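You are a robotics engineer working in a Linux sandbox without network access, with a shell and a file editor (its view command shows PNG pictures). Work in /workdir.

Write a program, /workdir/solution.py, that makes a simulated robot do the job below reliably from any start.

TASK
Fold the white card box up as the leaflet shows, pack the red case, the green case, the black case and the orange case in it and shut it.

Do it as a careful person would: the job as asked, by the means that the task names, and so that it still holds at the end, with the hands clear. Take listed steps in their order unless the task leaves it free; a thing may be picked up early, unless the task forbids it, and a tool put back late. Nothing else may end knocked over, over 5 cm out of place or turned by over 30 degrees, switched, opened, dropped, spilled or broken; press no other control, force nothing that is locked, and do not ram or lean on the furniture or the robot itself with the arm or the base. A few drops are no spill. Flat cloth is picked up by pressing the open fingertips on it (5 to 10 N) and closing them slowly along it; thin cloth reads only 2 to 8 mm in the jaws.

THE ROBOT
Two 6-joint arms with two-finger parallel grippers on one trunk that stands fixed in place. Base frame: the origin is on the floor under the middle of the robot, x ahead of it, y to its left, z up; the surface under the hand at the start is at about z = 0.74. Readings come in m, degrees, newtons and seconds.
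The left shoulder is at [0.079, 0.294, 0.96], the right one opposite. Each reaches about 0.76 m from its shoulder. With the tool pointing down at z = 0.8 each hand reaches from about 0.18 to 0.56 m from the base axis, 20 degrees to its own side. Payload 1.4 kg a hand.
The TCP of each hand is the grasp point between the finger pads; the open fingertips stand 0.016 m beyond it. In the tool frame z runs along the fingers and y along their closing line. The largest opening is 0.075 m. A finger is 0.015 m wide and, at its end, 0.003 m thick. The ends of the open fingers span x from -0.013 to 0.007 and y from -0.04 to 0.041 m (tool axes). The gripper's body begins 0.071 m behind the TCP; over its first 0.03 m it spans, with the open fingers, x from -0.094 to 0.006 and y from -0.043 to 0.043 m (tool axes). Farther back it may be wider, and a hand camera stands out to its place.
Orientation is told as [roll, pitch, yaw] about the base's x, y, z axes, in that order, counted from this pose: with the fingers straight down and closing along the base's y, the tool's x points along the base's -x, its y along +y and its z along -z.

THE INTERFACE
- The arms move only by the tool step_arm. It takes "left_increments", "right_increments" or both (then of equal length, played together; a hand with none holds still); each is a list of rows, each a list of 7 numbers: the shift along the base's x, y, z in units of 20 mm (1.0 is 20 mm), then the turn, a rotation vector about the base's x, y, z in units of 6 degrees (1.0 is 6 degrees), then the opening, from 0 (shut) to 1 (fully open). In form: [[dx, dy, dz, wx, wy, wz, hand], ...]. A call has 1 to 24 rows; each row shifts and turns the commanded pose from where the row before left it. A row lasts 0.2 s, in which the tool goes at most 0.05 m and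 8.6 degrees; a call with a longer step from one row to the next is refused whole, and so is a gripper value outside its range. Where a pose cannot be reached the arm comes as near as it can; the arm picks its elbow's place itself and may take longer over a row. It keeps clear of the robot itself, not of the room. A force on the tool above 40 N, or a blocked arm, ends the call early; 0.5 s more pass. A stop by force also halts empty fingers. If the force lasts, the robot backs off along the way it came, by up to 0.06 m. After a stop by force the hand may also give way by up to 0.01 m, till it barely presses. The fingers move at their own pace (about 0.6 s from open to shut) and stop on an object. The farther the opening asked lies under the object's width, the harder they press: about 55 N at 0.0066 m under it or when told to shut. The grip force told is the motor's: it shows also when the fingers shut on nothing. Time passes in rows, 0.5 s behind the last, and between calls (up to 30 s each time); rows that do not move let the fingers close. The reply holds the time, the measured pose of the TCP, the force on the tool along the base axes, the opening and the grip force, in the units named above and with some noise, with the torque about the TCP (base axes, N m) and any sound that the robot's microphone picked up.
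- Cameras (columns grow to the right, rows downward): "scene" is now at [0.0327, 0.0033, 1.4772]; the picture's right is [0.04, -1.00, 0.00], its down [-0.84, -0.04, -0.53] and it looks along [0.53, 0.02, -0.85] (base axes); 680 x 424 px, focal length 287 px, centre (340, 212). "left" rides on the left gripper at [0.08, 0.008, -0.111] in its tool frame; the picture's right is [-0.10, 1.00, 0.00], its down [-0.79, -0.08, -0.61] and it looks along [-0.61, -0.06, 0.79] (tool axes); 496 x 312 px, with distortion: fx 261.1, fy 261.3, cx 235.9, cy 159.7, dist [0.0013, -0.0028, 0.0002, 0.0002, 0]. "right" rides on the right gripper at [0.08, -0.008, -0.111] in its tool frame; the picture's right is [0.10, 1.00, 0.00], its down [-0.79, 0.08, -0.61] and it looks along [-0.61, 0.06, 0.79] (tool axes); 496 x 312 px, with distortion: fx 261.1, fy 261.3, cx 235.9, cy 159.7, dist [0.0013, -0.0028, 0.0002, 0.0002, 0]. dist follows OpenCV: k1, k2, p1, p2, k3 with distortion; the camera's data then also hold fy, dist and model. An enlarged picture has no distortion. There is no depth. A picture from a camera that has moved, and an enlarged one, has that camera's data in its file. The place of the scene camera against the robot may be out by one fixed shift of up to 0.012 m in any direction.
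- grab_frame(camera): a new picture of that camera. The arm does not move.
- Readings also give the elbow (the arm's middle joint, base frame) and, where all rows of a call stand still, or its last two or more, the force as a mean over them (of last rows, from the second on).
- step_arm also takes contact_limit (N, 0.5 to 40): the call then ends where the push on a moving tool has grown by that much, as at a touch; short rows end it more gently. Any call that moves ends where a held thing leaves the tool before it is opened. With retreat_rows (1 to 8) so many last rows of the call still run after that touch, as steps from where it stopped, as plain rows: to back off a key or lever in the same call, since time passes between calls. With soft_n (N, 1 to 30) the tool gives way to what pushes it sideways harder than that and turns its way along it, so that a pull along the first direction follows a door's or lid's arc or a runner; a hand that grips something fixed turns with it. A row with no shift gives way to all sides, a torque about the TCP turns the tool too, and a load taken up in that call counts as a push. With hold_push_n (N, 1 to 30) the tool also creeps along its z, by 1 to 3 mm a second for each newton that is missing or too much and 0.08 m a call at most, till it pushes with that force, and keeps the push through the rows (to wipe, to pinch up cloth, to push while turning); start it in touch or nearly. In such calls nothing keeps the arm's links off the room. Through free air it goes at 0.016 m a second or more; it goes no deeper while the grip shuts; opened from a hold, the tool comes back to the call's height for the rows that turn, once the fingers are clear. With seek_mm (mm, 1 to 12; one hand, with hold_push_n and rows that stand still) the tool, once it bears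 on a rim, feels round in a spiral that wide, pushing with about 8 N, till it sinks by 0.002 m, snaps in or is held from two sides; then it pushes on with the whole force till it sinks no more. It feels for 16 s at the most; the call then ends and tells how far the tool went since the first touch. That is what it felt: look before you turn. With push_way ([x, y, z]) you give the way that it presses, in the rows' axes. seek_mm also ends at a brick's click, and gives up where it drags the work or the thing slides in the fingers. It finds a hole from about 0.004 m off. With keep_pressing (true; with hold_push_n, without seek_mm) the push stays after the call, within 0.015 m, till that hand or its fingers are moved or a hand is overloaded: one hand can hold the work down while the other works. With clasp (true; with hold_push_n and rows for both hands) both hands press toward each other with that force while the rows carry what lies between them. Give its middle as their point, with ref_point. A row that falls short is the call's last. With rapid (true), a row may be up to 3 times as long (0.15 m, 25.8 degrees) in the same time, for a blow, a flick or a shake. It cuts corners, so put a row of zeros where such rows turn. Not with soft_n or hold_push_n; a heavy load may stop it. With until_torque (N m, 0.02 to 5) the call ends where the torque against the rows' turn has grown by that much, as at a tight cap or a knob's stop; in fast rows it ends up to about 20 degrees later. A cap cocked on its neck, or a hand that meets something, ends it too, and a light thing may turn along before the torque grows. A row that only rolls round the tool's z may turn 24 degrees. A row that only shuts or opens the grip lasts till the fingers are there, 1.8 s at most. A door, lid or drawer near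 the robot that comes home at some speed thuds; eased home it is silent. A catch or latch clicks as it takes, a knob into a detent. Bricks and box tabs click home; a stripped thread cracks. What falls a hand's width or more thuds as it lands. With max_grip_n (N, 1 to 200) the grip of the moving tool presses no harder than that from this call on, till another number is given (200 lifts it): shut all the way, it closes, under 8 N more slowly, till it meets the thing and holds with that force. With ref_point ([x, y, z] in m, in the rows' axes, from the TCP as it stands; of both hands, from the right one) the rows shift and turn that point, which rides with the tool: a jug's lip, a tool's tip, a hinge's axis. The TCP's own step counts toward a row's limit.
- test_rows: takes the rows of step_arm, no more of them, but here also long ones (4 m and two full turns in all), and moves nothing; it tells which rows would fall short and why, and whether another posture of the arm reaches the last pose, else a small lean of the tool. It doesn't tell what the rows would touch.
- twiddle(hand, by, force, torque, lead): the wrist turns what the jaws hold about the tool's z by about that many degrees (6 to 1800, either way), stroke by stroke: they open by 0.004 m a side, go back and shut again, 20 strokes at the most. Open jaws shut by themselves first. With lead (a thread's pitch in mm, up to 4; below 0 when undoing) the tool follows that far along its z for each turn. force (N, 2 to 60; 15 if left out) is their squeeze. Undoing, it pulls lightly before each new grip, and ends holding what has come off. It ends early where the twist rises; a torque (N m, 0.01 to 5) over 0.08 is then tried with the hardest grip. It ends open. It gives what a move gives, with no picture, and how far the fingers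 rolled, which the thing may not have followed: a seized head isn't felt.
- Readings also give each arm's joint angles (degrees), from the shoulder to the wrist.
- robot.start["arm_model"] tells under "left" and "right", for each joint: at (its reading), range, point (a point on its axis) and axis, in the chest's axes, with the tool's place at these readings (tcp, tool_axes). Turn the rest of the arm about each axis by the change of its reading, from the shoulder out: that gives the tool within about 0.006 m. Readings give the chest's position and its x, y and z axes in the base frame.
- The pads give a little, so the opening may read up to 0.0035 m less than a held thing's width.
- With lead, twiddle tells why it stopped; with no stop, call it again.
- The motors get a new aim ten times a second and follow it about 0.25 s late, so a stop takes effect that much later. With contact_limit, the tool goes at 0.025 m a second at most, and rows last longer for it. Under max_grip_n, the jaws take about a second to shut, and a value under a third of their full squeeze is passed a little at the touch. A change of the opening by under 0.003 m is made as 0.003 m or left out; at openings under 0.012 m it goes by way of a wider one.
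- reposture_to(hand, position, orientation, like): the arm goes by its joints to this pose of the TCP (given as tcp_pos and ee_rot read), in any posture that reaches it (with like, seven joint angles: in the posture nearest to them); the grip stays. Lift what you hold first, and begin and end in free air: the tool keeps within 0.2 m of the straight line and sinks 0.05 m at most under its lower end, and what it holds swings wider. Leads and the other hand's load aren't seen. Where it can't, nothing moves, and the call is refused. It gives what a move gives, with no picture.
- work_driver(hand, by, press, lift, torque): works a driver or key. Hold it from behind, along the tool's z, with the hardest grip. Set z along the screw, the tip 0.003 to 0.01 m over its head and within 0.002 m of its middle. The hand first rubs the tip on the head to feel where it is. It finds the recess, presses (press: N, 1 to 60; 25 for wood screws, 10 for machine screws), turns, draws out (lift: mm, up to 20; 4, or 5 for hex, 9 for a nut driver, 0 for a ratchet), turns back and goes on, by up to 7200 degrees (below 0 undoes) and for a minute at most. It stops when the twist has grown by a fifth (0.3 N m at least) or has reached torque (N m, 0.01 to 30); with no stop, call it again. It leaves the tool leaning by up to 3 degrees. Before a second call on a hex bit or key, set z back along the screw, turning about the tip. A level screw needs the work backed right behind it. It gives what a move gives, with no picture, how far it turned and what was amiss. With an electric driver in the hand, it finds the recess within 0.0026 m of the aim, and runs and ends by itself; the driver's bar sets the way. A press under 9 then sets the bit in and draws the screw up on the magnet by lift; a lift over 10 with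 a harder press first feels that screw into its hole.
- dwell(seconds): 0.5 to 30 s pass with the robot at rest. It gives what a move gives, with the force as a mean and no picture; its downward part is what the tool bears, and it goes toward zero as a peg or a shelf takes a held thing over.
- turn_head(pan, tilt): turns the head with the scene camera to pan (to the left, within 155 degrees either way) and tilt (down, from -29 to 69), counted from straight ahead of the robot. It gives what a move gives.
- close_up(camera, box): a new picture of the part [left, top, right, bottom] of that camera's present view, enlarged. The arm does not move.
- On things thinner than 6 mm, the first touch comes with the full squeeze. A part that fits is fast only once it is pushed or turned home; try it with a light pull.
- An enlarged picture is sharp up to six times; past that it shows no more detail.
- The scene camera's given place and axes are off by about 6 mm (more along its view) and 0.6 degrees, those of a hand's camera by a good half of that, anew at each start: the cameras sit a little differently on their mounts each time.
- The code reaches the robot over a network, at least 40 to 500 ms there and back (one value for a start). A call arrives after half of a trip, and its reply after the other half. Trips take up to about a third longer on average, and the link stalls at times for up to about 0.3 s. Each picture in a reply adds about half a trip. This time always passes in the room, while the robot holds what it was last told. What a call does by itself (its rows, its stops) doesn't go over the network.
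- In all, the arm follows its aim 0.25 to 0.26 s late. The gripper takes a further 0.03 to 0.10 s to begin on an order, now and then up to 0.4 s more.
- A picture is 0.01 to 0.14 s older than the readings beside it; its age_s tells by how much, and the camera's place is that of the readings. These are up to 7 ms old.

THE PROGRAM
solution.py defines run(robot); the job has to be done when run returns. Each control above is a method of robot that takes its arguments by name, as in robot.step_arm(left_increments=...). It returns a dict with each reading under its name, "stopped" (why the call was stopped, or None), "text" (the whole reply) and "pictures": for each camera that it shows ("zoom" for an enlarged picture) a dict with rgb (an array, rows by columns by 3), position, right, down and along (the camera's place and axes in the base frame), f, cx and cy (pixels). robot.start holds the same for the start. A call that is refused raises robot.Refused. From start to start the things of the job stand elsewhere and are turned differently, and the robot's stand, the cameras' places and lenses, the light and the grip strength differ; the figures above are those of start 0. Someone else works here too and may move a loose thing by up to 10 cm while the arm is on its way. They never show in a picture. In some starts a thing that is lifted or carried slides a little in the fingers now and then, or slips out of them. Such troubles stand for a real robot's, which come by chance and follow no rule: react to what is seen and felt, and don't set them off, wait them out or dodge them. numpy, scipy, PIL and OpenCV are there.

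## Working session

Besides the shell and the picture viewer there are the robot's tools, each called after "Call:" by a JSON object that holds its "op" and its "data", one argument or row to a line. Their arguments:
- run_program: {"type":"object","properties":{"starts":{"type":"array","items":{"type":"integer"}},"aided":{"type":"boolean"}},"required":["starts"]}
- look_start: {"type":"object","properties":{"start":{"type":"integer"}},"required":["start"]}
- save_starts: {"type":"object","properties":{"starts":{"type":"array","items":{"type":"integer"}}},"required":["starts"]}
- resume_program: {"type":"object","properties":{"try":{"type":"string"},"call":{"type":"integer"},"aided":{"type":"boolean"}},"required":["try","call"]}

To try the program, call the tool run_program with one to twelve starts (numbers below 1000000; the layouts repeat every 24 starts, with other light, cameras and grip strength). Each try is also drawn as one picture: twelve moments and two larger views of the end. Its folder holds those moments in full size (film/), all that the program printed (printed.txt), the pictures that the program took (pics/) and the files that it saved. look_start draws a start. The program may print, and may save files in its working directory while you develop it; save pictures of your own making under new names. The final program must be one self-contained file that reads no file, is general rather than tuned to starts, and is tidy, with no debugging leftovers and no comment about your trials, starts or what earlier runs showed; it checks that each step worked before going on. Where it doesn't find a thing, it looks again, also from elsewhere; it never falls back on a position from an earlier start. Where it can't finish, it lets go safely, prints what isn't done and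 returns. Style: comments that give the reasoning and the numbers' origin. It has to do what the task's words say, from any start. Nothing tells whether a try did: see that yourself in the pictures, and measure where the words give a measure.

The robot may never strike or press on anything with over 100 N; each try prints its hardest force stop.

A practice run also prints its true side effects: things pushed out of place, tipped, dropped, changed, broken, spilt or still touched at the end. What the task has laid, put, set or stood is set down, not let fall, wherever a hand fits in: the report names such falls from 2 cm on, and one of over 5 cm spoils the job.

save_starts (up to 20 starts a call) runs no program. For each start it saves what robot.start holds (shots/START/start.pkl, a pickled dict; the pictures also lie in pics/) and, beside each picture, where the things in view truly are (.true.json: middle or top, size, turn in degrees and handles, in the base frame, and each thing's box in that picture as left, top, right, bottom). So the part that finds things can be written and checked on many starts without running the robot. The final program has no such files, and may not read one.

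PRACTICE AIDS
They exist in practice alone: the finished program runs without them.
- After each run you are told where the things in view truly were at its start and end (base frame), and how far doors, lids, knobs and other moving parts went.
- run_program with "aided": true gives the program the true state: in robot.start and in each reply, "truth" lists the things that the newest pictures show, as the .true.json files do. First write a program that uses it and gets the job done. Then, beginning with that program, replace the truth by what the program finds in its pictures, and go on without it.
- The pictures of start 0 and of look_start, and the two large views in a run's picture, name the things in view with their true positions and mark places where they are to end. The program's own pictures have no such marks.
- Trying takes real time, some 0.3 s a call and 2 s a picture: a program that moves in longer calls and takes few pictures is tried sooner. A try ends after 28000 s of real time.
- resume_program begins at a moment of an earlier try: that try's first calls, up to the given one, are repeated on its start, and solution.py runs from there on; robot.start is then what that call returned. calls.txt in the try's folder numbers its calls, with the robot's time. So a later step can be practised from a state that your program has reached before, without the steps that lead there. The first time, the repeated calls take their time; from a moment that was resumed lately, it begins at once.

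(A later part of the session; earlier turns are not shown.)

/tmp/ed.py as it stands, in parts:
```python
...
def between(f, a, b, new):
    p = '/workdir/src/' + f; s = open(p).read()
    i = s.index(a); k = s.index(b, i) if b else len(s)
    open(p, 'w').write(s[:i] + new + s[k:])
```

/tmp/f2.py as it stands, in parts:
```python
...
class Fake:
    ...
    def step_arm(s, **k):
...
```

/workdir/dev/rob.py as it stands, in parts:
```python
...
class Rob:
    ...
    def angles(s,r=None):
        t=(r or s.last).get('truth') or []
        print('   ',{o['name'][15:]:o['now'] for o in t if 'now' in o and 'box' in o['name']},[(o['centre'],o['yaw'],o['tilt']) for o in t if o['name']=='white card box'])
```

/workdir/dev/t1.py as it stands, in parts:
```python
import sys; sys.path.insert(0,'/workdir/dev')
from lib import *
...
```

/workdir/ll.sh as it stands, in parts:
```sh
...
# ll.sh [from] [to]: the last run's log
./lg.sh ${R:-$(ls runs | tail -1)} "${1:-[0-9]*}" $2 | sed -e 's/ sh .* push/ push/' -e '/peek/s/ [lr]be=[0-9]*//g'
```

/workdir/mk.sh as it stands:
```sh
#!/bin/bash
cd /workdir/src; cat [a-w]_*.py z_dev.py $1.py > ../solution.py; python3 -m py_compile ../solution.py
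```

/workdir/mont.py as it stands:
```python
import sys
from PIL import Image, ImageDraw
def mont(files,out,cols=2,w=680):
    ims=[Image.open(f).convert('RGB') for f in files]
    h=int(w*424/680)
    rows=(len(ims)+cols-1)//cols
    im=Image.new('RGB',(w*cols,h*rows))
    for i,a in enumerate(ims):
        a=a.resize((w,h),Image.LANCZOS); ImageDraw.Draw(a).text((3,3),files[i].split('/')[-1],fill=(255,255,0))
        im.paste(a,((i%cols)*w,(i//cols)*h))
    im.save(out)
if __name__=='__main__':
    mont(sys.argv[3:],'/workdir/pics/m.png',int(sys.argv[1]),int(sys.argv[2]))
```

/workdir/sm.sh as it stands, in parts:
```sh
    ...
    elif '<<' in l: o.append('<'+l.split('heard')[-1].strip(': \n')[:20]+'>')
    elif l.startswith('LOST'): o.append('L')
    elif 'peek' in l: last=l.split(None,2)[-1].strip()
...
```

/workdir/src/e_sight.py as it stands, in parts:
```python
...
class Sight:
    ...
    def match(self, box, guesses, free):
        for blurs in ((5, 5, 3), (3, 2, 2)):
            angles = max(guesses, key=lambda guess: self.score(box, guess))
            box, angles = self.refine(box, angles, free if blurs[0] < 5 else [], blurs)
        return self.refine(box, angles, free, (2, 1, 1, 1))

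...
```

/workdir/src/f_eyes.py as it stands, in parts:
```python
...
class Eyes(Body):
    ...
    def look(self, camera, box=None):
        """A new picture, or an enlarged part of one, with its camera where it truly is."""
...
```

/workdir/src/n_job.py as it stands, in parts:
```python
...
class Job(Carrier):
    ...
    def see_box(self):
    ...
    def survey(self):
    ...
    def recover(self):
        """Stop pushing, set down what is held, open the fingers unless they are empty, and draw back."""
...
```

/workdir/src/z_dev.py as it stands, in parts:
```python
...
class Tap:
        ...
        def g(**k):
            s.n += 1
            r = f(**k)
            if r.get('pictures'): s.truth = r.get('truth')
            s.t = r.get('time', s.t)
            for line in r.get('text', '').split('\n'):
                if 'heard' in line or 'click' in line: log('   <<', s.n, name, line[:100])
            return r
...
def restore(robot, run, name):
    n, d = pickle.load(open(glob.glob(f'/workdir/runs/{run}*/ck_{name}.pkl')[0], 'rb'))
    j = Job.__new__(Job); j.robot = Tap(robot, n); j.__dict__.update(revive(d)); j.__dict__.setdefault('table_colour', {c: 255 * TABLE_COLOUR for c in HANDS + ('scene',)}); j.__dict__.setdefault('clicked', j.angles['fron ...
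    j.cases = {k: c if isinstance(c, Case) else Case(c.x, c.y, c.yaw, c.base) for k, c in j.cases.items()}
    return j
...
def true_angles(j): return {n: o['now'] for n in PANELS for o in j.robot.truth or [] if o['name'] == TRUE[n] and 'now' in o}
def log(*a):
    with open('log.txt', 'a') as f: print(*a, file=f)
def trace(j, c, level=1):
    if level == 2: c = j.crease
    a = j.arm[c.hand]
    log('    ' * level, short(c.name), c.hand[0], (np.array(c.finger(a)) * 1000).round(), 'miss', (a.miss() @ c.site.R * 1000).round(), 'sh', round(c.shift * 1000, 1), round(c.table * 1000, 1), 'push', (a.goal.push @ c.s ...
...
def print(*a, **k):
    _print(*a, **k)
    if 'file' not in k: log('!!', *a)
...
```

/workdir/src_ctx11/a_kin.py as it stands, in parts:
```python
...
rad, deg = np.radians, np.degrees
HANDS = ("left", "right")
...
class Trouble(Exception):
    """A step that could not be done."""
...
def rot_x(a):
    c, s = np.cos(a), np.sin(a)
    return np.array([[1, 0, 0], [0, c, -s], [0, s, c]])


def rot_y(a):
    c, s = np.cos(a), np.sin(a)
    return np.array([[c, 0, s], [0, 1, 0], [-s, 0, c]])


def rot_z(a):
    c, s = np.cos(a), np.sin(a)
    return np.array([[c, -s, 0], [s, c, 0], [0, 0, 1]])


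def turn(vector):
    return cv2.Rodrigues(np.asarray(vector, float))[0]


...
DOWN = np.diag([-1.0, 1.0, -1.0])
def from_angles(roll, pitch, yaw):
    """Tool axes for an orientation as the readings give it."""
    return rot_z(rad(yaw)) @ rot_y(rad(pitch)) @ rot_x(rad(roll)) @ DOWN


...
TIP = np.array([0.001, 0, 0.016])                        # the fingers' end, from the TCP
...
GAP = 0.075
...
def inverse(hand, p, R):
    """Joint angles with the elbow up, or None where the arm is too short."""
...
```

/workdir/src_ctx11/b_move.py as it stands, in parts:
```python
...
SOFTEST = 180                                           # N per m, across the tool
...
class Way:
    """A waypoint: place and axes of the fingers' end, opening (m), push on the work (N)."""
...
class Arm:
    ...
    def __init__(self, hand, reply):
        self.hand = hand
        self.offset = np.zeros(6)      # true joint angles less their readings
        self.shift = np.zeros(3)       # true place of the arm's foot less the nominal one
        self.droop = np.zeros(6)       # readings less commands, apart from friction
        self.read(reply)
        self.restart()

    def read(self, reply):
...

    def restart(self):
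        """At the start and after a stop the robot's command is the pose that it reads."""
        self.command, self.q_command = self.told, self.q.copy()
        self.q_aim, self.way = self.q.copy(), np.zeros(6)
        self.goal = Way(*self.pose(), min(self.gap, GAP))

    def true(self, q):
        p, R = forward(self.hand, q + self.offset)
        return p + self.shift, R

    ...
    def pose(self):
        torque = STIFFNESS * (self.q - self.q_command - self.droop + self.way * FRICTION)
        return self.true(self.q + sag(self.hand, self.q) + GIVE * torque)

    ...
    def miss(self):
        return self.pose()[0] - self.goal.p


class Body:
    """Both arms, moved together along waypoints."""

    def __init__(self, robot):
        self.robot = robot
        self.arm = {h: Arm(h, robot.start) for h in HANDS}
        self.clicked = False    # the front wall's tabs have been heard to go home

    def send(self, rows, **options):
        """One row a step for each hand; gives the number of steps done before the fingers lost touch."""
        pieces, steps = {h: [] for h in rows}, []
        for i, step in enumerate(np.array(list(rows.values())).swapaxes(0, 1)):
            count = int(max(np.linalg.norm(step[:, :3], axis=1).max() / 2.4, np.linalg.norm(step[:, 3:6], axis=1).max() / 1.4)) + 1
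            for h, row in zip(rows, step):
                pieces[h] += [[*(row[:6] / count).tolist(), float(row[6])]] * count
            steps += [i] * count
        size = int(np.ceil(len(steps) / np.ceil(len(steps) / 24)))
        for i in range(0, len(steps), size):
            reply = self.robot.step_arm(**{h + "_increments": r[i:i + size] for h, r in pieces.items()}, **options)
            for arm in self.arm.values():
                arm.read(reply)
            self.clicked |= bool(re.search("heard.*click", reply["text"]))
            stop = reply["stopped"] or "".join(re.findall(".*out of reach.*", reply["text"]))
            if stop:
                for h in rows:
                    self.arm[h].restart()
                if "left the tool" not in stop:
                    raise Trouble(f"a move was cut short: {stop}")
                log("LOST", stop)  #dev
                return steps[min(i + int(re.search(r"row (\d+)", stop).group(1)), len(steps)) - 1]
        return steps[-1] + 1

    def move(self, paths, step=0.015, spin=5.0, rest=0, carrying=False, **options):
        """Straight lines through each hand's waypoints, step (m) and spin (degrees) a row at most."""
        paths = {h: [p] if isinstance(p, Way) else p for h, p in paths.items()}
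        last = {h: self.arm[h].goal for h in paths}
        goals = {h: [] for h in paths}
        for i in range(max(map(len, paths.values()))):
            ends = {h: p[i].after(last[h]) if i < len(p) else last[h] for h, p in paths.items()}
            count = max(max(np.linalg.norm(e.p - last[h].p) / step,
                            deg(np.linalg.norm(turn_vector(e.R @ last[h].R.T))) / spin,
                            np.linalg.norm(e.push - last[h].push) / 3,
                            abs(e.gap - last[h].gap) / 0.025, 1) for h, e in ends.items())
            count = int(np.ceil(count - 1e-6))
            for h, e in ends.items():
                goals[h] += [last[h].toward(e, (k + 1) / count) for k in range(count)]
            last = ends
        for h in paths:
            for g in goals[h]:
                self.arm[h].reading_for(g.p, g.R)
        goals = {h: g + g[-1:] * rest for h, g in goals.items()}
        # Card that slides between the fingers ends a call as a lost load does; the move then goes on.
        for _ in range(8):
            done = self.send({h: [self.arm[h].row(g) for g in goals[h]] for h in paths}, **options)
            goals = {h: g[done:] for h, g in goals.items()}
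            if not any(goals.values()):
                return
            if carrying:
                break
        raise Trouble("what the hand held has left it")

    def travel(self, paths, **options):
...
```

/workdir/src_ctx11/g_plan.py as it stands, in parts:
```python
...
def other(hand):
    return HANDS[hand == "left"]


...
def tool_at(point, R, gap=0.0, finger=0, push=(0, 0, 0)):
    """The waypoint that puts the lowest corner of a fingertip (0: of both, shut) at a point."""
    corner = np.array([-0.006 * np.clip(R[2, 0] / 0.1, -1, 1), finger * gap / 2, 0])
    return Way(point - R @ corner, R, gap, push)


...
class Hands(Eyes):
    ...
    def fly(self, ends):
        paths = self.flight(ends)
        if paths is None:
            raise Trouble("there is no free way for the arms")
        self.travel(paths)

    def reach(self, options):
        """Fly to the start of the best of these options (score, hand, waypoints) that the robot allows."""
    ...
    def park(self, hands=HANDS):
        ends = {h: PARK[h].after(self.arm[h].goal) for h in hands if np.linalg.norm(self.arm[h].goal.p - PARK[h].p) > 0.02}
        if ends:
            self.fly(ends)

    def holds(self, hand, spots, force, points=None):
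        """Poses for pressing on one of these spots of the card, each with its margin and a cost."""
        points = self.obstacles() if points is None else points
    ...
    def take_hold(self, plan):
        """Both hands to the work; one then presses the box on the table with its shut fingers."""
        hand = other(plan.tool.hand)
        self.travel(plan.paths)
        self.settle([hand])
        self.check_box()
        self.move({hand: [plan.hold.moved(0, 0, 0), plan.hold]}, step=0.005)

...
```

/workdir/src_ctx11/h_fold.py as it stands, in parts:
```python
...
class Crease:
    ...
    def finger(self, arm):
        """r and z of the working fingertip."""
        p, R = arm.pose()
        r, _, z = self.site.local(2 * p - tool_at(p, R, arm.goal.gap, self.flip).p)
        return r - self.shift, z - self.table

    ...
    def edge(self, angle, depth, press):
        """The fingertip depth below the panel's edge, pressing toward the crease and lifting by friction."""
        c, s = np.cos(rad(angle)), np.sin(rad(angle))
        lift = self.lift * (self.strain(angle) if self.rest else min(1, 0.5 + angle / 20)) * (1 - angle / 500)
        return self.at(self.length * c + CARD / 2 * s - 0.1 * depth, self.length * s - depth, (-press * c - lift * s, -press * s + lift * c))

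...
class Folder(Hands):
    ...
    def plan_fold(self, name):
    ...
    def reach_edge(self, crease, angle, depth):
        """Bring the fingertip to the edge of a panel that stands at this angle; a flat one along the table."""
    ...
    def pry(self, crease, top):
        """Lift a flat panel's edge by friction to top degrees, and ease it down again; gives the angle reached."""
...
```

View /workdir/pics/m.png

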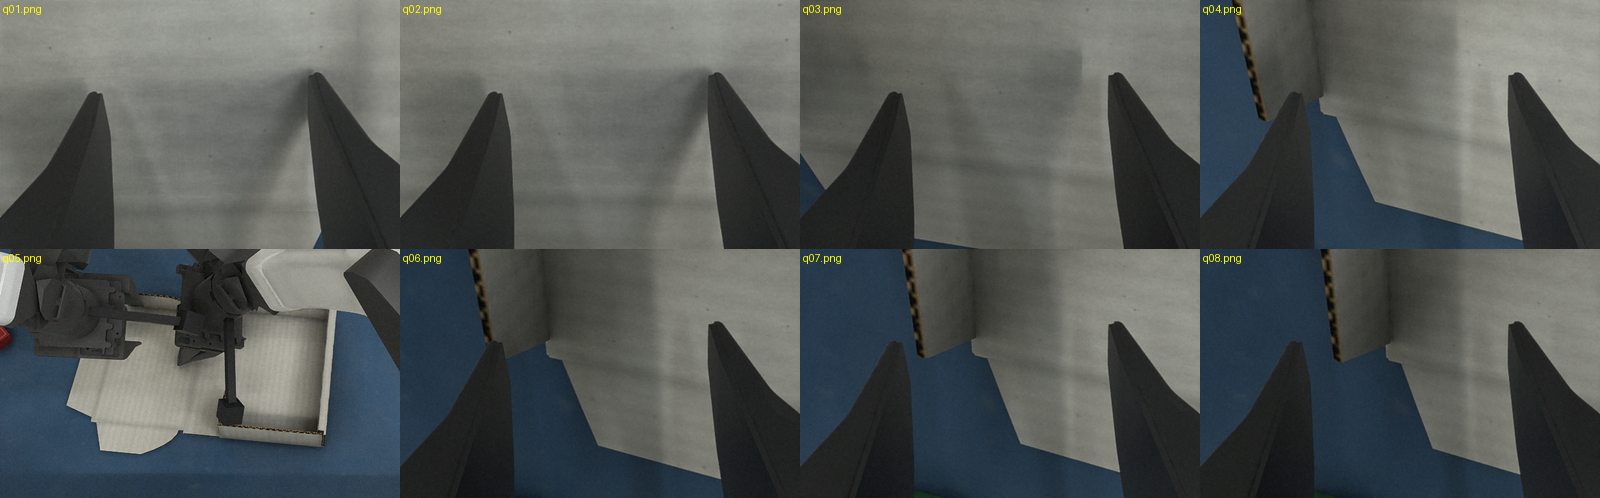

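```bash
cd /workdir && cat > src/x2.py <<'E'
def run(robot):
    j = restore(robot, '100_start8', 16); r = j.robot
    def st(tag, rep, text=False):
        log(tag, np.array(rep['left_tcp_pos']) * 1000, rep['left_ee_rot'], np.array(rep['right_tcp_pos']) * 1000, rep['right_ee_rot'], rep['stopped'], round(rep['time'], 1))
        if text: log('     ', [l for l in rep['text'].split('\n') if not re.match(r'(left|right)_|time|chest|head', l)])
    row = lambda dx, dy, dz: [dx, dy, dz, 0, 0, 0, 0.5]
    st('repost L', r.reposture_to(hand='left', position=[0.33, 0.10, 0.93], orientation=[0, 0, 0]), True)
    st('repost R', r.reposture_to(hand='right', position=[0.33, -0.15, 0.93], orientation=[0, 0, 0]))
    st('toward', r.step_arm(right_increments=[row(0, 1, 0)] * 10), True)
    st('zero', r.step_arm(right_increments=[row(0, 0, 0)]), True)
    st('back 200', r.step_arm(right_increments=[row(0, -1, 0)] * 10), True)
    st('repost R', r.reposture_to(hand='right', position=[0.33, -0.15, 0.93], orientation=[0, 0, 0]))
    st('there and back', r.step_arm(right_increments=[row(0, 1, 0)] * 10 + [row(0, -1, 0)] * 10), True)
    st('repost R', r.reposture_to(hand='right', position=[0.33, -0.15, 0.93], orientation=[0, 0, 0]))
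    st('repost R same', r.reposture_to(hand='right', position=[0.33, -0.15, 0.93], orientation=[0, 0, 0]), True)
    st('far', r.step_arm(right_increments=[row(1, 0, 0)] * 14), True)
    st('back 280', r.step_arm(right_increments=[row(-1, 0, 0)] * 14), True)
E
./mk.sh x2
```

```text
(no output)
```

Call:
{"op": "resume_program", "data": {
  "try": "100_start8",
  "call": 496
}}

```text
start 8: the program ran to its end; ended at 895 s after 11 calls; force stops 0; side effects: none; picture: runs/103_start8/film.png
truly, at the start (base frame, m): white card box middle [0.383, 0.071, 0.741], turned -93.0 degrees; red case middle [0.432, 0.297, 0.749], turned 67.0 degrees; white card box inside top [0.384, 0.071, 0.743], turned -93.0 degrees; green case middle [0.444, 0.22, 0.749], turned 71.0 degrees; black case middle [0.492, -0.145, 0.749], turned 139.0 degrees; orange case middle [0.415, -0.168, 0.749], turned 15.0 degrees; white card box left side middle [0.388, 0.179, 0.741], turned to 0.0 degrees (shut 90.0, open 0.0); white card box right front ear middle [0.292, -0.032, 0.741], turned to -0.0 degrees (shut 90.0, open 0.0); white card box right side middle [0.377, -0.037, 0.741], turned to 0.0 degrees (shut 90.0, open 0.0); white card box left front ear middle [0.303, 0.184, 0.741], turned to -0.0 degrees (shut 90.0, open 0.0); white card box left back ear middle [0.47, 0.175, 0.741], turned to 0.0 degrees (shut 90.0, open 0.0); white card box right back ear middle [0.46, -0.04, 0.741], turned to 0.0 degrees (shut 90.0, open 0.0); white card box front wall middle [0.299, 0.076, 0.741], turned to -0.0 degrees (shut 90.0, open 0.0); white card box wall top middle [0.274, 0.077, 0.741], turned to -0.0 degrees (shut 90.0, open 0.0); white card box inner wall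 middle [0.25, 0.078, 0.741], turned to 0.0 degrees (shut 90.0, open 0.0); slim brass core middle [0.34, -0.28, 0.751], turned -90.0 degrees
truly, at the end (base frame, m): white card box middle [0.377, 0.02, 0.742], turned 0.0 degrees; red case middle [0.429, 0.389, 0.749], turned 45.0 degrees; white card box inside top [0.377, 0.021, 0.743], turned 0.0 degrees; green case middle [0.516, 0.327, 0.749], turned 90.0 degrees; black case middle [0.503, -0.212, 0.749], turned -180.0 degrees; orange case middle [0.307, -0.228, 0.749], turned 90.0 degrees; white card box left back ear middle [0.314, 0.077, 0.763], turned to 91.2 degrees (shut 90.0, open 0.0); white card box left side middle [0.29, 0.02, 0.763], turned to 88.7 degrees (shut 90.0, open 0.0); white card box back wall middle [0.377, 0.103, 0.742], turned to -0.0 degrees (shut 90.0, open 0.0); white card box right back ear middle [0.44, 0.078, 0.763], turned to 90.5 degrees (shut 90.0, open 0.0); white card box wall top middle [0.377, -0.039, 0.785], turned to 82.2 degrees (shut 90.0, open 0.0); white card box lid middle [0.377, 0.181, 0.741], turned to 0.0 degrees (shut 90.0, open 0.0); white card box left lid wing middle [0.279, 0.184, 0.742], turned to 0.1 degrees (shut 90.0, open 0.0); white card box left front ear middle [0.317, -0.039, 0.764], turned to 89.5 degrees (shut 90.0, open 0.0); white card box inner wall middle [0.377, -0.035, 0.764], turned to 96.7 degrees (shut 90.0, open 0.0); white card box front wall middle [0.377, -0.042, 0.763], turned to 89.4 degrees (shut 90.0, open 0.0)
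truly, parts that move: white card box left side turns from 90 (shut) to 0 (open) degrees: 0 at the start, 0 to 132.5 on the way, 88.7 at the end; white card box right front ear turns from 90 (shut) to 0 (open) degrees: -0 at the start, -0 to 145.7 on the way, 89.5 at the end; white card box right side turns from 90 (shut) to 0 (open) degrees: 0 at the start, 0 to 129 on the way, 88.6 at the end; white card box left front ear turns from 90 (shut) to 0 (open) degrees: -0 at the start, -0 to 137.2 on the way, 89.5 at the end; white card box left back ear turns from 90 (shut) to 0 (open) degrees: 0 at the start, 0 to 172 on the way, 91.2 at the end; white card box right back ear turns from 90 (shut) to 0 (open) degrees: 0 at the start, 0 to 172 on the way, 90.5 at the end; white card box front wall turns from 90 (shut) to 0 (open) degrees: -0 at the start, -0 to 90.5 on the way, 89.4 at the end; white card box wall top turns from 90 (shut) to 0 (open) degrees: -0 at the start, -0 to 97.9 on the way, 82.2 at the end
```

```bash
cd /workdir && cut -c1-420 runs/103_start8/log.txt | sed -e 's/  */ /g' -e 's/\. / /g'
```

```text
repost L [329.3 99.7 931.1] [-0.9, -0.4, -0.2] [ 271.9 -403.5 946.7] [0.5, -4.2, -0.9] None 876.2
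 []
repost R [328.8 99.4 931.5] [-0.8, -0.3, -0.3] [ 329.1 -150.2 931 ] [0.6, -0.5, 0.0] None 877.8
toward [328.8 99.3 931.5] [-0.8, -0.3, -0.3] [328.2 -51.6 931.4] [0.6, -0.2, 0.3] None 879.8
 ['right hand out of reach, approached as far as the arm can: row 6 (row 6: the arm would meet the other arm; short by 0.02 m and 0.0 degrees)', "right joints allow a turn about the tool's z of: [80.0, 0.0]"]
zero [328.8 99.3 931.5] [-0.8, -0.3, -0.3] [328.2 -51.5 931.9] [0.7, -0.3, 0.3] None 880.8
 ["right joints allow a turn about the tool's z of: [80.0, 0.0]"]
back 200 [328.8 99.3 931.5] [-0.8, -0.3, -0.3] [ 329.7 -251.2 928.5] [0.0, 0.5, -0.3] None 883.6
 ["right joints allow a turn about the tool's z of: [110.0, -130.0]"]
repost R [329 99.5 931.5] [-0.8, -0.3, -0.2] [ 329.5 -150.9 930.7] [0.4, -0.2, -0.1] None 884.9
there and back [328.8 99.3 931.5] [-0.8, -0.3, -0.3] [329.4 -53.7 930.7] [0.5, -0.1, -0.1] None 886.7
 ['right hand out of reach, approached as far as the arm can: row 5 (row 5: the arm would meet the other arm; short by 0.004 m and 0.0 degrees)', "right joints allow a turn about the tool's z of: [80.0, 0.0]"]
repost R [328.8 99.3 931.5] [-0.8, -0.3, -0.3] [ 330.9 -148 928.2] [0.1, 0.5, -0.3] None 888.0
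repost R same [328.8 99.3 931.5] [-0.8, -0.3, -0.3] [ 331 -148.9 928.3] [0.0, 0.5, -0.4] None 889.0
 []
far [328.8 99.3 931.5] [-0.8, -0.3, -0.3] [ 488.6 -142.2 930.4] [1.7, -4.9, -0.4] None 891.5
 ['right hand out of reach, approached as far as the arm can: row 8 (row 8: joint 4 at its end (1 is at the shoulder); short by 0.018 m and 0.0 degrees)', "right joints allow a turn about the tool's z of: [100.0, -140.0]"]
back 280 [328.8 99.3 931.5] [-0.8, -0.3, -0.3] [ 192.9 -148.2 930.3] [0.2, 0.2, 0.0] None 895.1
 ["right joints allow a turn about the tool's z of: [80.0, -170.0]"]
```

```bash
cd /workdir && python3 - <<'E'
import sys; sys.path.insert(0,'/workdir/dev'); from ed import *
between('b_move.py','    def restart(self):','    def true(self','''    def restart(self, command):
        """Go on from where the arm is, with this pose as the robot's present command."""
        q = inverse(self.hand, *command)
        self.command, self.q_command = command, self.q.copy() if q is None else q
        self.q_aim, self.way = self.q.copy(), np.zeros(6)
        self.goal = Way(*self.pose(), min(self.gap, GAP))

    def without(self, rows):
        """The command as it stands if these last rows have not been carried out."""
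        p, R = self.command
        tcp = p - R @ TIP
        for row in rows[::-1]:
            tcp, R = tcp - 0.02 * row[:3], turn(-rad(6) * row[3:6]) @ R
        return tcp + R @ TIP, R

''')
sub('b_move.py','''        self.read(reply)
        self.restart()
''','''        self.read(reply)
        self.restart(self.told)
''')
between('b_move.py','    def send(self','    def move(self','''    def send(self, rows, carrying=False, **options):
        """One row a step for each hand; gives the number of steps done, which is less after a harmless stop."""
        pieces, steps = {h: [] for h in rows}, []
        for i, step in enumerate(np.array(list(rows.values())).swapaxes(0, 1)):
            count = int(max(np.linalg.norm(step[:, :3], axis=1).max() / 2.4, np.linalg.norm(step[:, 3:6], axis=1).max() / 1.4)) + 1
            for h, row in zip(rows, step):
                pieces[h] += [[*(row[:6] / count).tolist(), float(row[6])]] * count
            steps += [i] * count
        size = int(np.ceil(len(steps) / np.ceil(len(steps) / 24)))
        for i in range(0, len(steps), size):
            reply = self.robot.step_arm(**{h + "_increments": r[i:i + size] for h, r in pieces.items()}, **options)
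            for arm in self.arm.values():
                arm.read(reply)
            self.clicked |= bool(re.search("heard.*click", reply["text"]))
            stop = reply["stopped"] or "; ".join(re.findall(".*out of reach.*", reply["text"]))
            if stop:
                last = min(i + int(number_after("row", stop)), len(steps)) - 1
                self.take_stop(stop, {h: np.array(r[last:]) for h, r in pieces.items()}, carrying)
                return steps[last] + ("out of reach" in stop)
        return steps[-1] + 1

    def take_stop(self, stop, left_over, carrying):
        """Follow the robot's command after a call that ended early, and judge whether the move may go on.

        A stop sets the command to the pose that is read; a row that falls short leaves it where it got to.
        Card that slides between the fingers ends a call as a lost load does, and does no harm. Nor does a
        command that falls a little short, since it lies well beyond the work to make the soft arm push.
        """
        log("STOP", stop[:150])  #dev
        short = number_after("short by", stop)
        self.adrift |= left_over.keys()
        for h, rows in left_over.items():
            rows[0] *= min(short / (0.02 * np.linalg.norm(rows[0, :3]) + 1e-6), 1) * (f"{h} hand" in stop)
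            self.arm[h].restart(self.arm[h].without(rows) if "out of reach" in stop else self.arm[h].told)
        if "left the tool" in stop and carrying:
            raise Trouble("what the hand held has left it")
        if "left the tool" not in stop and ("out of reach" not in stop or short > 0.012):
            raise Trouble(f"a move was cut short: {stop}")

    def realign(self):
        """Rows are relative, so after a stop the command is set anew, in free air."""
        for h in sorted(self.adrift):
            p, R = self.arm[h].command
            with suppress(self.robot.Refused):
                self.arm[h].read(self.robot.reposture_to(
                    hand=h, position=(p - R @ TIP).tolist(), orientation=Rotation.from_matrix(R @ DOWN).as_euler("xyz", True).tolist(),
                    like=np.insert(deg(self.arm[h].q), 2, 0).tolist()))
                self.adrift.remove(h)
                log('   realigned', h, (self.arm[h].miss() * 1000).round(), deg(self.arm[h].droop))  #dev

''')
sub('b_move.py','''        # Card that slides between the fingers ends a call as a lost load does; the move then goes on.
        for _ in range(8):
            done = self.send({h: [self.arm[h].row(g) for g in goals[h]] for h in paths}, **options)
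            goals = {h: g[done:] for h, g in goals.items()}
            if not any(goals.values()):
                return
            if carrying:
                break
        raise Trouble("what the hand held has left it")
''','''        for _ in range(12):
            done = self.send({h: [self.arm[h].row(g) for g in goals[h]] for h in paths}, **options)
            goals = {h: g[done:] for h, g in goals.items()}
            if not any(goals.values()):
                for h, end in last.items():
                    self.arm[h].goal = end
                return
        raise Trouble("a move was cut short again and again")
''')
sub('b_move.py','rest=0, carrying=False, **options):','rest=0, **options):')
sub('b_move.py','''        self.clicked = False    # the front wall's tabs have been heard to go home
''','''        self.clicked = False    # the front wall's tabs have been heard to go home
        self.adrift = set()     # hands whose command is no longer known exactly
''')
sub('b_move.py','''class Body:
''','''def number_after(words, text):
    found = re.search(words + r" (\\d+\\.?\\d*)", text)
    return float(found.group(1)) if found else 1.0


class Body:
''')
sub('g_plan.py','''        if ends:
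            self.fly(ends)
''','''        if ends:
            self.fly(ends)
        if hands == HANDS:
            self.realign()
''')
sub('z_dev.py',"j.__dict__.setdefault('clicked',","j.__dict__.setdefault('adrift', set()); j.__dict__.setdefault('clicked',")
E
sed -i "s/l.startswith('LOST'): o.append('L')/l.startswith('STOP'): o.append('L' if 'left the' in l else 'S')/" sm.sh
cat > src/x2.py <<'E'
def run(robot):
    j = restore(robot, '100_start5', 15)
    j.survey()
    plan = j.plan_fold('left wing'); c = plan.tool; h = c.hand; o = other(h)
    def show(j, c):
        trace(j, c); a = j.arm[h]
        log('          tool z', (a.pose()[1][:, 2] @ c.site.R).round(3), 'F', a.force, 'holder miss', (j.arm[o].miss() * 1000).round(), j.arm[o].force)
        j.q = getattr(j, 'q', 0) + 1
        Image.fromarray(j.look(h, (235, 92, 318, 144)).rgb).save(f'q{j.q:02d}.png'); log('          ', {short(k): v for k, v in true_angles(j).items() if k in ('left wing', 'lid', 'back wall')})
    Body.trace = show
    j.take_hold(plan)
    try: j.pry(c, 25)
    except Trouble as e: log(e)
E
./mk.sh x2
```

```text
(no output)
```

Call:
{"op": "resume_program", "data": {
  "try": "100_start5",
  "call": 489,
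  "aided": true
}}

```text
start 5: the program ran to its end; ended at 777 s after 19 calls; force stops 0; side effects: order box lid is still touched; picture: runs/104_start5/film.png
truly, at the start (base frame, m): white card box middle [0.405, 0.007, 0.741], turned -101.0 degrees; red case middle [0.381, 0.198, 0.749], turned -165.0 degrees; white card box inside top [0.407, 0.006, 0.743], turned -101.0 degrees; green case middle [0.512, 0.246, 0.749], turned -146.0 degrees; black case middle [0.454, -0.258, 0.749], turned -124.0 degrees; orange case middle [0.418, -0.162, 0.749], turned 21.0 degrees; white card box left front ear middle [0.341, 0.128, 0.741], turned to -0.0 degrees (shut 90.0, open 0.0); white card box right side middle [0.385, -0.1, 0.741], turned to 0.0 degrees (shut 90.0, open 0.0); white card box left side middle [0.425, 0.113, 0.741], turned to 0.0 degrees (shut 90.0, open 0.0); white card box right front ear middle [0.302, -0.084, 0.741], turned to -0.0 degrees (shut 90.0, open 0.0); white card box right back ear middle [0.467, -0.115, 0.741], turned to 0.0 degrees (shut 90.0, open 0.0); slim brass core middle [0.34, -0.33, 0.751], turned -90.0 degrees; white card box front wall middle [0.323, 0.022, 0.741], turned to -0.0 degrees (shut 90.0, open 0.0); white card box wall top middle [0.299, 0.026, 0.741], turned to -0.0 degrees (shut 90.0, open 0.0); white card box inner wall middle [0.275, 0.031, 0.741], turned to 0.0 degrees (shut 90.0, open 0.0); white card box left back ear middle [0.506, 0.098, 0.741], turned to 0.0 degrees (shut 90.0, open 0.0)
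truly, at the end (base frame, m): white card box middle [0.378, 0.015, 0.742], turned -1.0 degrees; red case middle [0.384, 0.387, 0.749], turned 180.0 degrees; white card box inside top [0.378, 0.017, 0.743], turned -1.0 degrees; green case middle [0.517, 0.327, 0.749], turned -135.0 degrees; orange case middle [0.352, -0.225, 0.749], turned 0.0 degrees; white card box lid middle [0.381, 0.176, 0.741], turned to 0.1 degrees (shut 90.0, open 0.0); white card box back wall middle [0.38, 0.098, 0.741], turned to -0.1 degrees (shut 90.0, open 0.0); white card box right lid wing middle [0.462, 0.178, 0.757], turned to 92.7 degrees (shut 90.0, open 0.0); white card box right back ear middle [0.442, 0.073, 0.763], turned to 89.1 degrees (shut 90.0, open 0.0); white card box lid flap middle [0.382, 0.25, 0.742], turned to 0.0 degrees (shut 90.0, open 0.0); white card box left back ear middle [0.317, 0.075, 0.763], turned to 89.1 degrees (shut 90.0, open 0.0); white card box right side middle [0.465, 0.014, 0.763], turned to 88.7 degrees (shut 90.0, open 0.0); white card box left lid wing middle [0.283, 0.181, 0.741], turned to 0.0 degrees (shut 90.0, open 0.0); white card box left side middle [0.291, 0.016, 0.763], turned to 88.7 degrees (shut 90.0, open 0.0); white card box inner wall middle [0.377, -0.04, 0.764], turned to 96.4 degrees (shut 90.0, open 0.0); white card box right front ear middle [0.437, -0.044, 0.764], turned to 89.5 degrees (shut 90.0, open 0.0)
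truly, parts that move: white card box left front ear turns from 90 (shut) to 0 (open) degrees: -0 at the start, -0.8 to 142.4 on the way, 89.5 at the end; white card box right side turns from 90 (shut) to 0 (open) degrees: 0 at the start, 0 to 134.3 on the way, 88.7 at the end; white card box left side turns from 90 (shut) to 0 (open) degrees: 0 at the start, 0 to 134.6 on the way, 88.7 at the end; white card box right front ear turns from 90 (shut) to 0 (open) degrees: -0 at the start, -0.3 to 133.1 on the way, 89.5 at the end; white card box right back ear turns from 90 (shut) to 0 (open) degrees: 0 at the start, -0.3 to 172 on the way, 89.1 at the end; white card box front wall turns from 90 (shut) to 0 (open) degrees: -0 at the start, -0.1 to 90 on the way, 89.3 at the end; white card box wall top turns from 90 (shut) to 0 (open) degrees: -0 at the start, -0 to 95.3 on the way, 82.5 at the end; white card box inner wall turns from 90 (shut) to 0 (open) degrees: 0 at the start, 0 to 109.9 on the way, 96.4 at the end
```

```bash
cd /workdir && cut -c1-200 runs/104_start5/log.txt | sed -e 's/  */ /g' -e 's/\. / /g' -e 's/ sh .* push/ push/'; python3 mont.py 4 360 runs/104_start5/q0[1-8].png
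```

```text
 s17 (0.3780, 0.0161, 89.2) [-0 1.1 0.2] [0 0.] fw=90 wt=90 iw=90 ls=90 lfe=90 lbe=90 lw=3/0 rs=90 rfe=90 rbe=90 rw=94
 plan 0.0254 left {'flip': 1, 'lean': 0}
 check 0.0
 lw l [39 3.] miss [ 5 -3 -0.] push [-11.6 1.6] gap 46.4
 tool z [-0.14 -0.01 -0.99] F [-12 1.3 -3.1] holder miss [-3 1 -2.] [-1 -0.3 22.7]
 {'bw': -0.1, 'lid': 0.1, 'lw': 5.1}
 lw l [38 6.] miss [ 5 -3 -0.] push [-11.8 1.2] gap 46.2
 tool z [-0.14 -0.01 -0.99] F [-12 2.3 -2.1] holder miss [-3 1 -2.] [-0.4 0.7 23.7]
 {'bw': -0.1, 'lid': 0.1, 'lw': 10.1}
 lw l [38 8.] miss [ 4 -3 -1.] push [-11.9 0.1] gap 46.2
 tool z [-0.14 -0.01 -0.99] F [-12.4 1.9 -1.6] holder miss [-3 1 -2.] [ 1.8 -0.6 23.6]
 {'bw': -0.1, 'lid': 0.1, 'lw': 12.5}
 lw l [-83 62.] miss [-113 17 60.] push [-11.9 -0.2] gap 45.1
 tool z [-0.54 0.04 -0.84] F [ 1.4 -0.2 -1 ] holder miss [-3 1 -2.] [-0.3 -1.3 23 ]
 {'bw': -0.1, 'lid': 0.1, 'lw': 0.0}
the finger slipped off the left wing
```

View /workdir/pics/m.png

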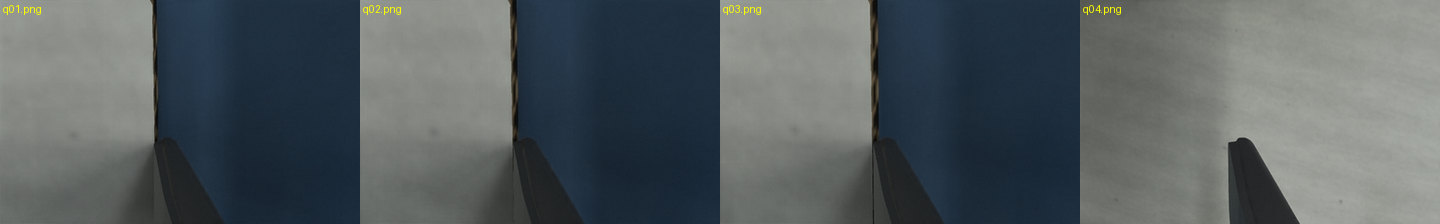

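```bash
cd /workdir && cat > dev/t_pry.py <<'E'
import glob,re,sys,collections
res=collections.defaultdict(list)
for f in sorted(g for p in sys.argv[1:] for g in glob.glob(f'/workdir/runs/{p}_*/log.txt')):
    for blk in re.split(r'(?m)^P\d+ ',open(f).read())[1:]:
        m=re.search(r"plan \S+ (\w+) \{'flip': (-?\d), 'lean': (-?\d+)\}",blk)
        rows=re.findall(r"(?m)^     (\w+) [lr] \[\s*(-?\d+)\.\s+(-?\d+)\.\].*push \[\s*(-?[\d.]+)",blk)
        rows=[r for r in rows if float(r[3])<-10]
        if not m or not rows or rows[0][0] not in ('ls','rs','lw','rw','flap'): continue
        z=[int(r[2]) for r in rows if int(r[1])>20]; slip=any(int(r[1])<15 for r in rows)
        res[(rows[0][0],m[1][0],m[2],m[3])].append(('*' if slip else '')+f"{z[-1] if z else 0}/{len(z)}")
for k in sorted(res): print(*k,':',*res[k])
E
python3 dev/t_pry.py '08[5-9]' '09[0-9]' 100
```

```text
flap l 1 0 : 17/9 17/11 17/10 15/10 16/8 16/6 15/9 15/7 17/9 *14/7 16/4 15/7 21/10 *0/0
ls l -1 0 : *0/0 20/12
ls l 1 0 : 12/6 *0/0 19/11 22/9 19/11 20/11 22/7 19/11 18/11 19/11 20/11 22/12
ls r -1 0 : 21/12 *4/2 23/10 21/12
lw l 1 0 : 14/11 14/10 11/15 14/15 *10/7 14/13 15/15 11/15 12/15 14/11 *9/5 *9/4 *8/3 15/10 14/15 13/15 *0/0 *0/0 *0/0 *0/0 *0/0 *0/0 *0/0 14/15
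lw r 1 24 : 6/6 3/2
rs l 1 0 : 21/12 22/12 19/12
rs r -1 0 : 13/6 21/13 21/13 *18/13 19/12 20/12 20/12 18/11 18/11 19/12 20/13 19/12
rw l -1 0 : 14/9 16/9 15/8 17/10 15/6 15/8 15/8 15/11 18/10 15/10 16/9 17/12 16/12
```

```bash
cd /workdir && cat > src/x2.py <<'E'
class C2(Crease):
    def at(self, r, z, push=(0, 0), tilt=None, gap=0.06):
        R = self.site.R @ rot_z(rad(self.skew)) @ rot_y(rad(self.tilt)) @ rot_x(rad(-self.flip * self.lean)) @ from_angles(0, 0, -90 * self.flip)
        return tool_at(self.site(r + self.shift, self.along, z + self.table), R, gap, self.flip, self.site.R @ [push[0], 0, push[1]])
def run(robot):
    j = restore(robot, '100_start5', 15)
    for tilt, lean, skew, press, down in VARIANTS:
        j.park(); j.look('scene'); j.see_box(); j.angles['left wing'] = 0
        plan = j.plan_fold('left wing'); h = plan.tool.hand; a = j.arm[h]
        c = C2(j.box, 'left wing', h, plan.tool.flip, lean); c.tilt, c.skew = tilt, skew
        j.take_hold(plan); j.reach_edge(c, 0, 0)
        j.move({h: c.at(c.length, 0, (-press, -down))})
        out = []; more = 0
        for k in range(10):
            way = c.edge(11, 0, press); way.push[2] = 0.8 + more
            j.move({h: way}, rest=4)
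            r, z = c.finger(a)
            if r < 0.015: out.append('SLIP'); break
            more -= 2 * SOFTEST * a.miss()[2]
            if k % 3 == 0:
                j.look(h, (235, 92, 318, 144)); t = true_angles(j).get('left wing', np.nan)
                out.append(f"{t:.0f}:{z * 1000 - 34 * np.sin(rad(t)):.1f}")
            else: out.append('.')
        else: j.move({h: [c.edge(3, 0, 0.7 * press), c.at(c.length + 0.010, 0.003)]}, step=0.004)
        log('V', tilt, lean, skew, press, down, *out)
        j.recover()
VARIANTS = [(9, 0, 0, 11.8, 4), (4, 0, 0, 11.8, 4), (9, 0, 0, 8, 4), (9, 0, 0, 11.8, 10), (9, 0, 4, 11.8, 4), (9, 0, -4, 11.8, 4), (9, 6, 0, 11.8, 4), (9, -6, 0, 11.8, 4),
  (9, 8, 4, 11.8, 4), (9, 8, -4, 11.8, 4), (9, -8, 4, 11.8, 4), (9, -8, -4, 11.8, 4), (15, 0, 0, 11.8, 4), (9, 0, 0, 11.8, 4)]
E
./mk.sh x2
```

```text
(no output)
```

Call:
{"op": "resume_program", "data": {
  "try": "100_start5",
  "call": 489,
  "aided": true
}}

```text
start 5: the program ran to its end; ended at 1641 s after 502 calls; force stops 0; side effects: none; picture: runs/105_start5/film.png
truly, at the start (base frame, m): white card box middle [0.405, 0.007, 0.741], turned -101.0 degrees; red case middle [0.381, 0.198, 0.749], turned -165.0 degrees; white card box inside top [0.407, 0.006, 0.743], turned -101.0 degrees; green case middle [0.512, 0.246, 0.749], turned -146.0 degrees; black case middle [0.454, -0.258, 0.749], turned -124.0 degrees; orange case middle [0.418, -0.162, 0.749], turned 21.0 degrees; white card box left front ear middle [0.341, 0.128, 0.741], turned to -0.0 degrees (shut 90.0, open 0.0); white card box right side middle [0.385, -0.1, 0.741], turned to 0.0 degrees (shut 90.0, open 0.0); white card box left side middle [0.425, 0.113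, 0.741], turned to 0.0 degrees (shut 90.0, open 0.0); white card box right front ear middle [0.302, -0.084, 0.741], turned to -0.0 degrees (shut 90.0, open 0.0); white card box right back ear middle [0.467, -0.115, 0.741], turned to 0.0 degrees (shut 90.0, open 0.0); slim brass core middle [0.34, -0.33, 0.751], turned -90.0 degrees; white card box front wall middle [0.323, 0.022, 0.741], turned to -0.0 degrees (shut 90.0, open 0.0); white card box wall top middle [0.299, 0.026, 0.741], turned to -0.0 degrees (shut 90.0, open 0.0); white card box inner wall middle [0.275, 0.031, 0.741], turned to 0.0 degrees (shut 90.0, open 0.0); white card box left back ear middle [0.506, 0.098, 0.741], turned to 0.0 degrees (shut 90.0, open 0.0)
truly, at the end (base frame, m): white card box middle [0.383, 0.01, 0.742], turned -5.0 degrees; red case middle [0.384, 0.387, 0.749], turned 180.0 degrees; white card box inside top [0.383, 0.012, 0.743], turned -5.0 degrees; green case middle [0.517, 0.327, 0.749], turned -135.0 degrees; white card box back wall middle [0.39, 0.093, 0.742], turned to -0.0 degrees (shut 90.0, open 0.0); white card box left lid wing middle [0.3, 0.183, 0.742], turned to 0.4 degrees (shut 90.0, open 0.0); white card box lid middle [0.397, 0.171, 0.741], turned to 0.0 degrees (shut 90.0, open 0.0); white card box right back ear middle [0.45, 0.063, 0.763], turned to 89.0 degrees (shut 90.0, open 0.0); white card box left back ear middle [0.326, 0.074, 0.763], turned to 89.0 degrees (shut 90.0, open 0.0); white card box right lid wing middle [0.479, 0.166, 0.757], turned to 92.6 degrees (shut 90.0, open 0.0); white card box lid flap middle [0.404, 0.244, 0.742], turned to 0.3 degrees (shut 90.0, open 0.0); white card box right side middle [0.47, 0.003, 0.763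], turned to 88.6 degrees (shut 90.0, open 0.0); white card box left side middle [0.296, 0.018, 0.763], turned to 88.6 degrees (shut 90.0, open 0.0); white card box inner wall middle [0.378, -0.044, 0.764], turned to 96.4 degrees (shut 90.0, open 0.0); white card box wall top middle [0.378, -0.048, 0.785], turned to 82.5 degrees (shut 90.0, open 0.0); white card box front wall middle [0.377, -0.051, 0.763], turned to 89.3 degrees (shut 90.0, open 0.0)
truly, parts that move: white card box left front ear turns from 90 (shut) to 0 (open) degrees: -0 at the start, -0 to 89.5 on the way, 89.5 at the end; white card box right side turns from 90 (shut) to 0 (open) degrees: 0 at the start, 0 to 88.7 on the way, 88.6 at the end; white card box left side turns from 90 (shut) to 0 (open) degrees: 0 at the start, 0 to 88.7 on the way, 88.6 at the end; white card box right front ear turns from 90 (shut) to 0 (open) degrees: -0 at the start, -0 to -0 on the way, -0 at the end; white card box right back ear turns from 90 (shut) to 0 (open) degrees: 0 at the start, 0 to 89.2 on the way, 89 at the end; white card box front wall turns from 90 (shut) to 0 (open) degrees: -0 at the start, -0 to 89.3 on the way, 89.3 at the end; white card box wall top turns from 90 (shut) to 0 (open) degrees: -0 at the start, -0 to 82.5 on the way, 82.5 at the end; white card box inner wall turns from 90 (shut) to 0 (open) degrees: 0 at the start, 0 to 96.4 on the way, 96.4 at the end
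```

```bash
cd /workdir && grep -E '^V|STOP|realig|plan' runs/105_start5/log.txt | uniq -f2 | cut -c1-100 | grep -v "left {'flip': 1"
```

```text
V 9 0 0 11.8 4 9:0.6 . . 10:0.6 . . 10:0.7 . . 10:0.6
V 4 0 0 11.8 4 9:0.5 . . 10:0.7 . . 11:0.7 . . 11:0.7
V 9 0 0 8 4 9:0.3 . . 11:0.2 . . 11:0.2 . . 11:0.2
V 9 0 0 11.8 10 7:0.3 . . 10:0.1 . . 10:0.2 . . 11:0.3
V 9 0 4 11.8 4 9:0.3 . . 10:0.3 . . 11:0.4 . . 11:0.4
V 9 0 -4 11.8 4 7:0.5 . . 10:0.3 . . 11:0.4 . . 11:0.5
V 9 6 0 11.8 4 8:0.9 . . 10:0.8 . . 10:0.8 . . 10:0.8
V 9 -6 0 11.8 4 8:-0.0 . . 10:-0.3 . . 11:-0.3 . . 12:0.0
V 9 8 4 11.8 4 8:0.4 . . 9:0.7 . . 10:0.6 . . 11:0.5
V 9 8 -4 11.8 4 SLIP
V 9 -8 4 11.8 4 SLIP
V 9 -8 -4 11.8 4 9:0.1 . . 11:0.1 . . 11:0.3 . . 11:0.2
V 15 0 0 11.8 4 11:-0.5 . . 12:-0.5 . . 12:-0.4 . . 12:-0.4
V 9 0 0 11.8 4 6:0.5 . . 10:0.3 . . 11:0.5 . . 11:0.5
```

```bash
cd /workdir && cat > src/x2.py <<'E'
class C2(Crease):
    def at(self, r, z, push=(0, 0), tilt=None, gap=0.045):
        R = self.site.R @ rot_z(rad(self.skew)) @ rot_y(rad(self.tilt - self.k * deg(z / gap))) @ rot_x(rad(-self.flip * self.lean)) @ from_angles(0, 0, -90 * self.flip)
        return tool_at(self.site(r + self.shift, self.along, z + self.table), R, gap, self.flip, self.site.R @ [push[0], 0, push[1]])
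def run(robot):
    j = restore(robot, '100_start5', 15)
    Z = []
    Body.trace = lambda j, c: Z.append(round(c.finger(j.arm[c.hand])[1] * 1000))
    done = set()
    for name, tilt, k, lean, skew, press in VARIANTS:
        if name in done: continue
        j.park(); j.look('scene'); j.see_box(); j.angles[name] = 0
        plan = j.plan_fold(name); h = plan.tool.hand; a = j.arm[h]
        c = C2(j.box, name, h, plan.tool.flip, lean); c.tilt, c.skew, c.k = tilt, skew, k; c.press *= press
        j.take_hold(plan); Z.clear()
        try: j.pry(c, 40)
        except Trouble as e: Z[-1] = 'SLIP'
        log('V', name, tilt, k, lean, skew, press, ':', *Z)
        if len(Z) > 2 and Z[-2] > 11: done.add(name)
        j.recover()
VARIANTS = [('left wing', 9, 0, 0, 0, 1), ('left wing', 15, 0, 0, 0, 1), ('left wing', 9, 0, 0, 0, 1), ('left wing', 7, .8, 0, 0, 1), ('left wing', 7, .8, 0, 0, 1), ('left wing', 9, 0, -5, -3, 1),
 ('flap', 15, 0, 0, 0, 1), ('flap', 7, .8, 0, 0, 1), ('flap', 9, 0, -5, -3, 1)]
E
./mk.sh x2
```

```text
(no output)
```

Call:
{"op": "resume_program", "data": {
  "try": "100_start5",
  "call": 489,
  "aided": true
}}

```text
start 5: the program crashed; ended at 984 s after 132 calls; force stops 0; side effects: none; picture: runs/106_start5/film.png
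truly, at the start (base frame, m): white card box middle [0.405, 0.007, 0.741], turned -101.0 degrees; red case middle [0.381, 0.198, 0.749], turned -165.0 degrees; white card box inside top [0.407, 0.006, 0.743], turned -101.0 degrees; green case middle [0.512, 0.246, 0.749], turned -146.0 degrees; black case middle [0.454, -0.258, 0.749], turned -124.0 degrees; orange case middle [0.418, -0.162, 0.749], turned 21.0 degrees; white card box left front ear middle [0.341, 0.128, 0.741], turned to -0.0 degrees (shut 90.0, open 0.0); white card box right side middle [0.385, -0.1, 0.741], turned to 0.0 degrees (shut 90.0, open 0.0); white card box left side middle [0.425, 0.113, 0.741], turned to 0.0 degrees (shut 90.0, open 0.0); white card box right front ear middle [0.302, -0.084, 0.741], turned to -0.0 degrees (shut 90.0, open 0.0); white card box right back ear middle [0.467, -0.115, 0.741], turned to 0.0 degrees (shut 90.0, open 0.0); slim brass core middle [0.34, -0.33, 0.751], turned -90.0 degrees; white card box front wall middle [0.323, 0.022, 0.741], turned to -0.0 degrees (shut 90.0, open 0.0); white card box wall top middle [0.299, 0.026, 0.741], turned to -0.0 degrees (shut 90.0, open 0.0); white card box inner wall middle [0.275, 0.031, 0.741], turned to 0.0 degrees (shut 90.0, open 0.0); white card box left back ear middle [0.506, 0.098, 0.741], turned to 0.0 degrees (shut 90.0, open 0.0)
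truly, at the end (base frame, m): white card box middle [0.377, -0.092, 0.742], turned -2.0 degrees; red case middle [0.384, 0.387, 0.749], turned 180.0 degrees; white card box inside top [0.377, -0.09, 0.743], turned -2.0 degrees; green case middle [0.517, 0.327, 0.749], turned -135.0 degrees; orange case middle [0.352, -0.225, 0.749], turned 0.0 degrees; white card box lid flap middle [0.386, 0.143, 0.742], turned to -0.0 degrees (shut 90.0, open 0.0); white card box right lid wing middle [0.465, 0.069, 0.757], turned to 92.7 degrees (shut 90.0, open 0.0); white card box lid middle [0.383, 0.069, 0.742], turned to -0.0 degrees (shut 90.0, open 0.0); white card box left lid wing middle [0.286, 0.076, 0.744], turned to 10.1 degrees (shut 90.0, open 0.0); white card box back wall middle [0.381, -0.009, 0.742], turned to 0.0 degrees (shut 90.0, open 0.0); white card box right back ear middle [0.442, -0.036, 0.763], turned to 89.0 degrees (shut 90.0, open 0.0); white card box left back ear middle [0.317, -0.031, 0.763], turned to 88.9 degrees (shut 90.0, open 0.0); white card box right side middle [0.464, -0.095, 0.763], turned to 88.6 degrees (shut 90.0, open 0.0); white card box left side middle [0.29, -0.089, 0.763], turned to 88.6 degrees (shut 90.0, open 0.0); white card box wall top middle [0.375, -0.15, 0.785], turned to 82.5 degrees (shut 90.0, open 0.0); white card box inner wall middle [0.375, -0.147, 0.764], turned to 96.4 degrees (shut 90.0, open 0.0)
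truly, parts that move: white card box left front ear turns from 90 (shut) to 0 (open) degrees: -0 at the start, -0 to 89.5 on the way, 89.5 at the end; white card box right side turns from 90 (shut) to 0 (open) degrees: 0 at the start, 0 to 88.7 on the way, 88.6 at the end; white card box left side turns from 90 (shut) to 0 (open) degrees: 0 at the start, 0 to 88.7 on the way, 88.6 at the end; white card box right front ear turns from 90 (shut) to 0 (open) degrees: -0 at the start, -0 to -0 on the way, -0 at the end; white card box right back ear turns from 90 (shut) to 0 (open) degrees: 0 at the start, 0 to 89.2 on the way, 89 at the end; white card box front wall turns from 90 (shut) to 0 (open) degrees: -0 at the start, -0 to 89.3 on the way, 89.3 at the end; white card box wall top turns from 90 (shut) to 0 (open) degrees: -0 at the start, -0 to 82.5 on the way, 82.5 at the end; white card box inner wall turns from 90 (shut) to 0 (open) degrees: 0 at the start, 0 to 96.4 on the way, 96.4 at the end
Traceback (most recent call last):
  File "solution.py", line 2367, in run
    j.park(); j.look('scene'); j.see_box(); j.angles[name] = 0
    ~~~~~~^^
  File "solution.py", line 1200, in park
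    self.fly(ends)
    ~~~~~~~~^^^^^^
  File "solution.py", line 1185, in fly
    raise Trouble("there is no free way for the arms")
<run_path>.Trouble: there is no free way for the arms
```

```bash
cd /workdir && grep -E '^V|STOP|realig' runs/106_start5/log.txt | cut -c1-120
```

```text
V left wing 9 0 0 0 1 : SLIP
V left wing 15 0 0 0 1 : SLIP
STOP stopped in row 1 (left hand): the arm was blocked; the commanded pose is now the measured one
V left wing 9 0 0 0 1 : 1 4 6 8 10 11 13 15 SLIP
   realigned left [ 5.  2. -5.] [ 0.22  0.07 -0.51  0.76 -0.34  0.31]
V flap 15 0 0 0 1 : SLIP
V flap 7 0.8 0 0 1 : SLIP
```

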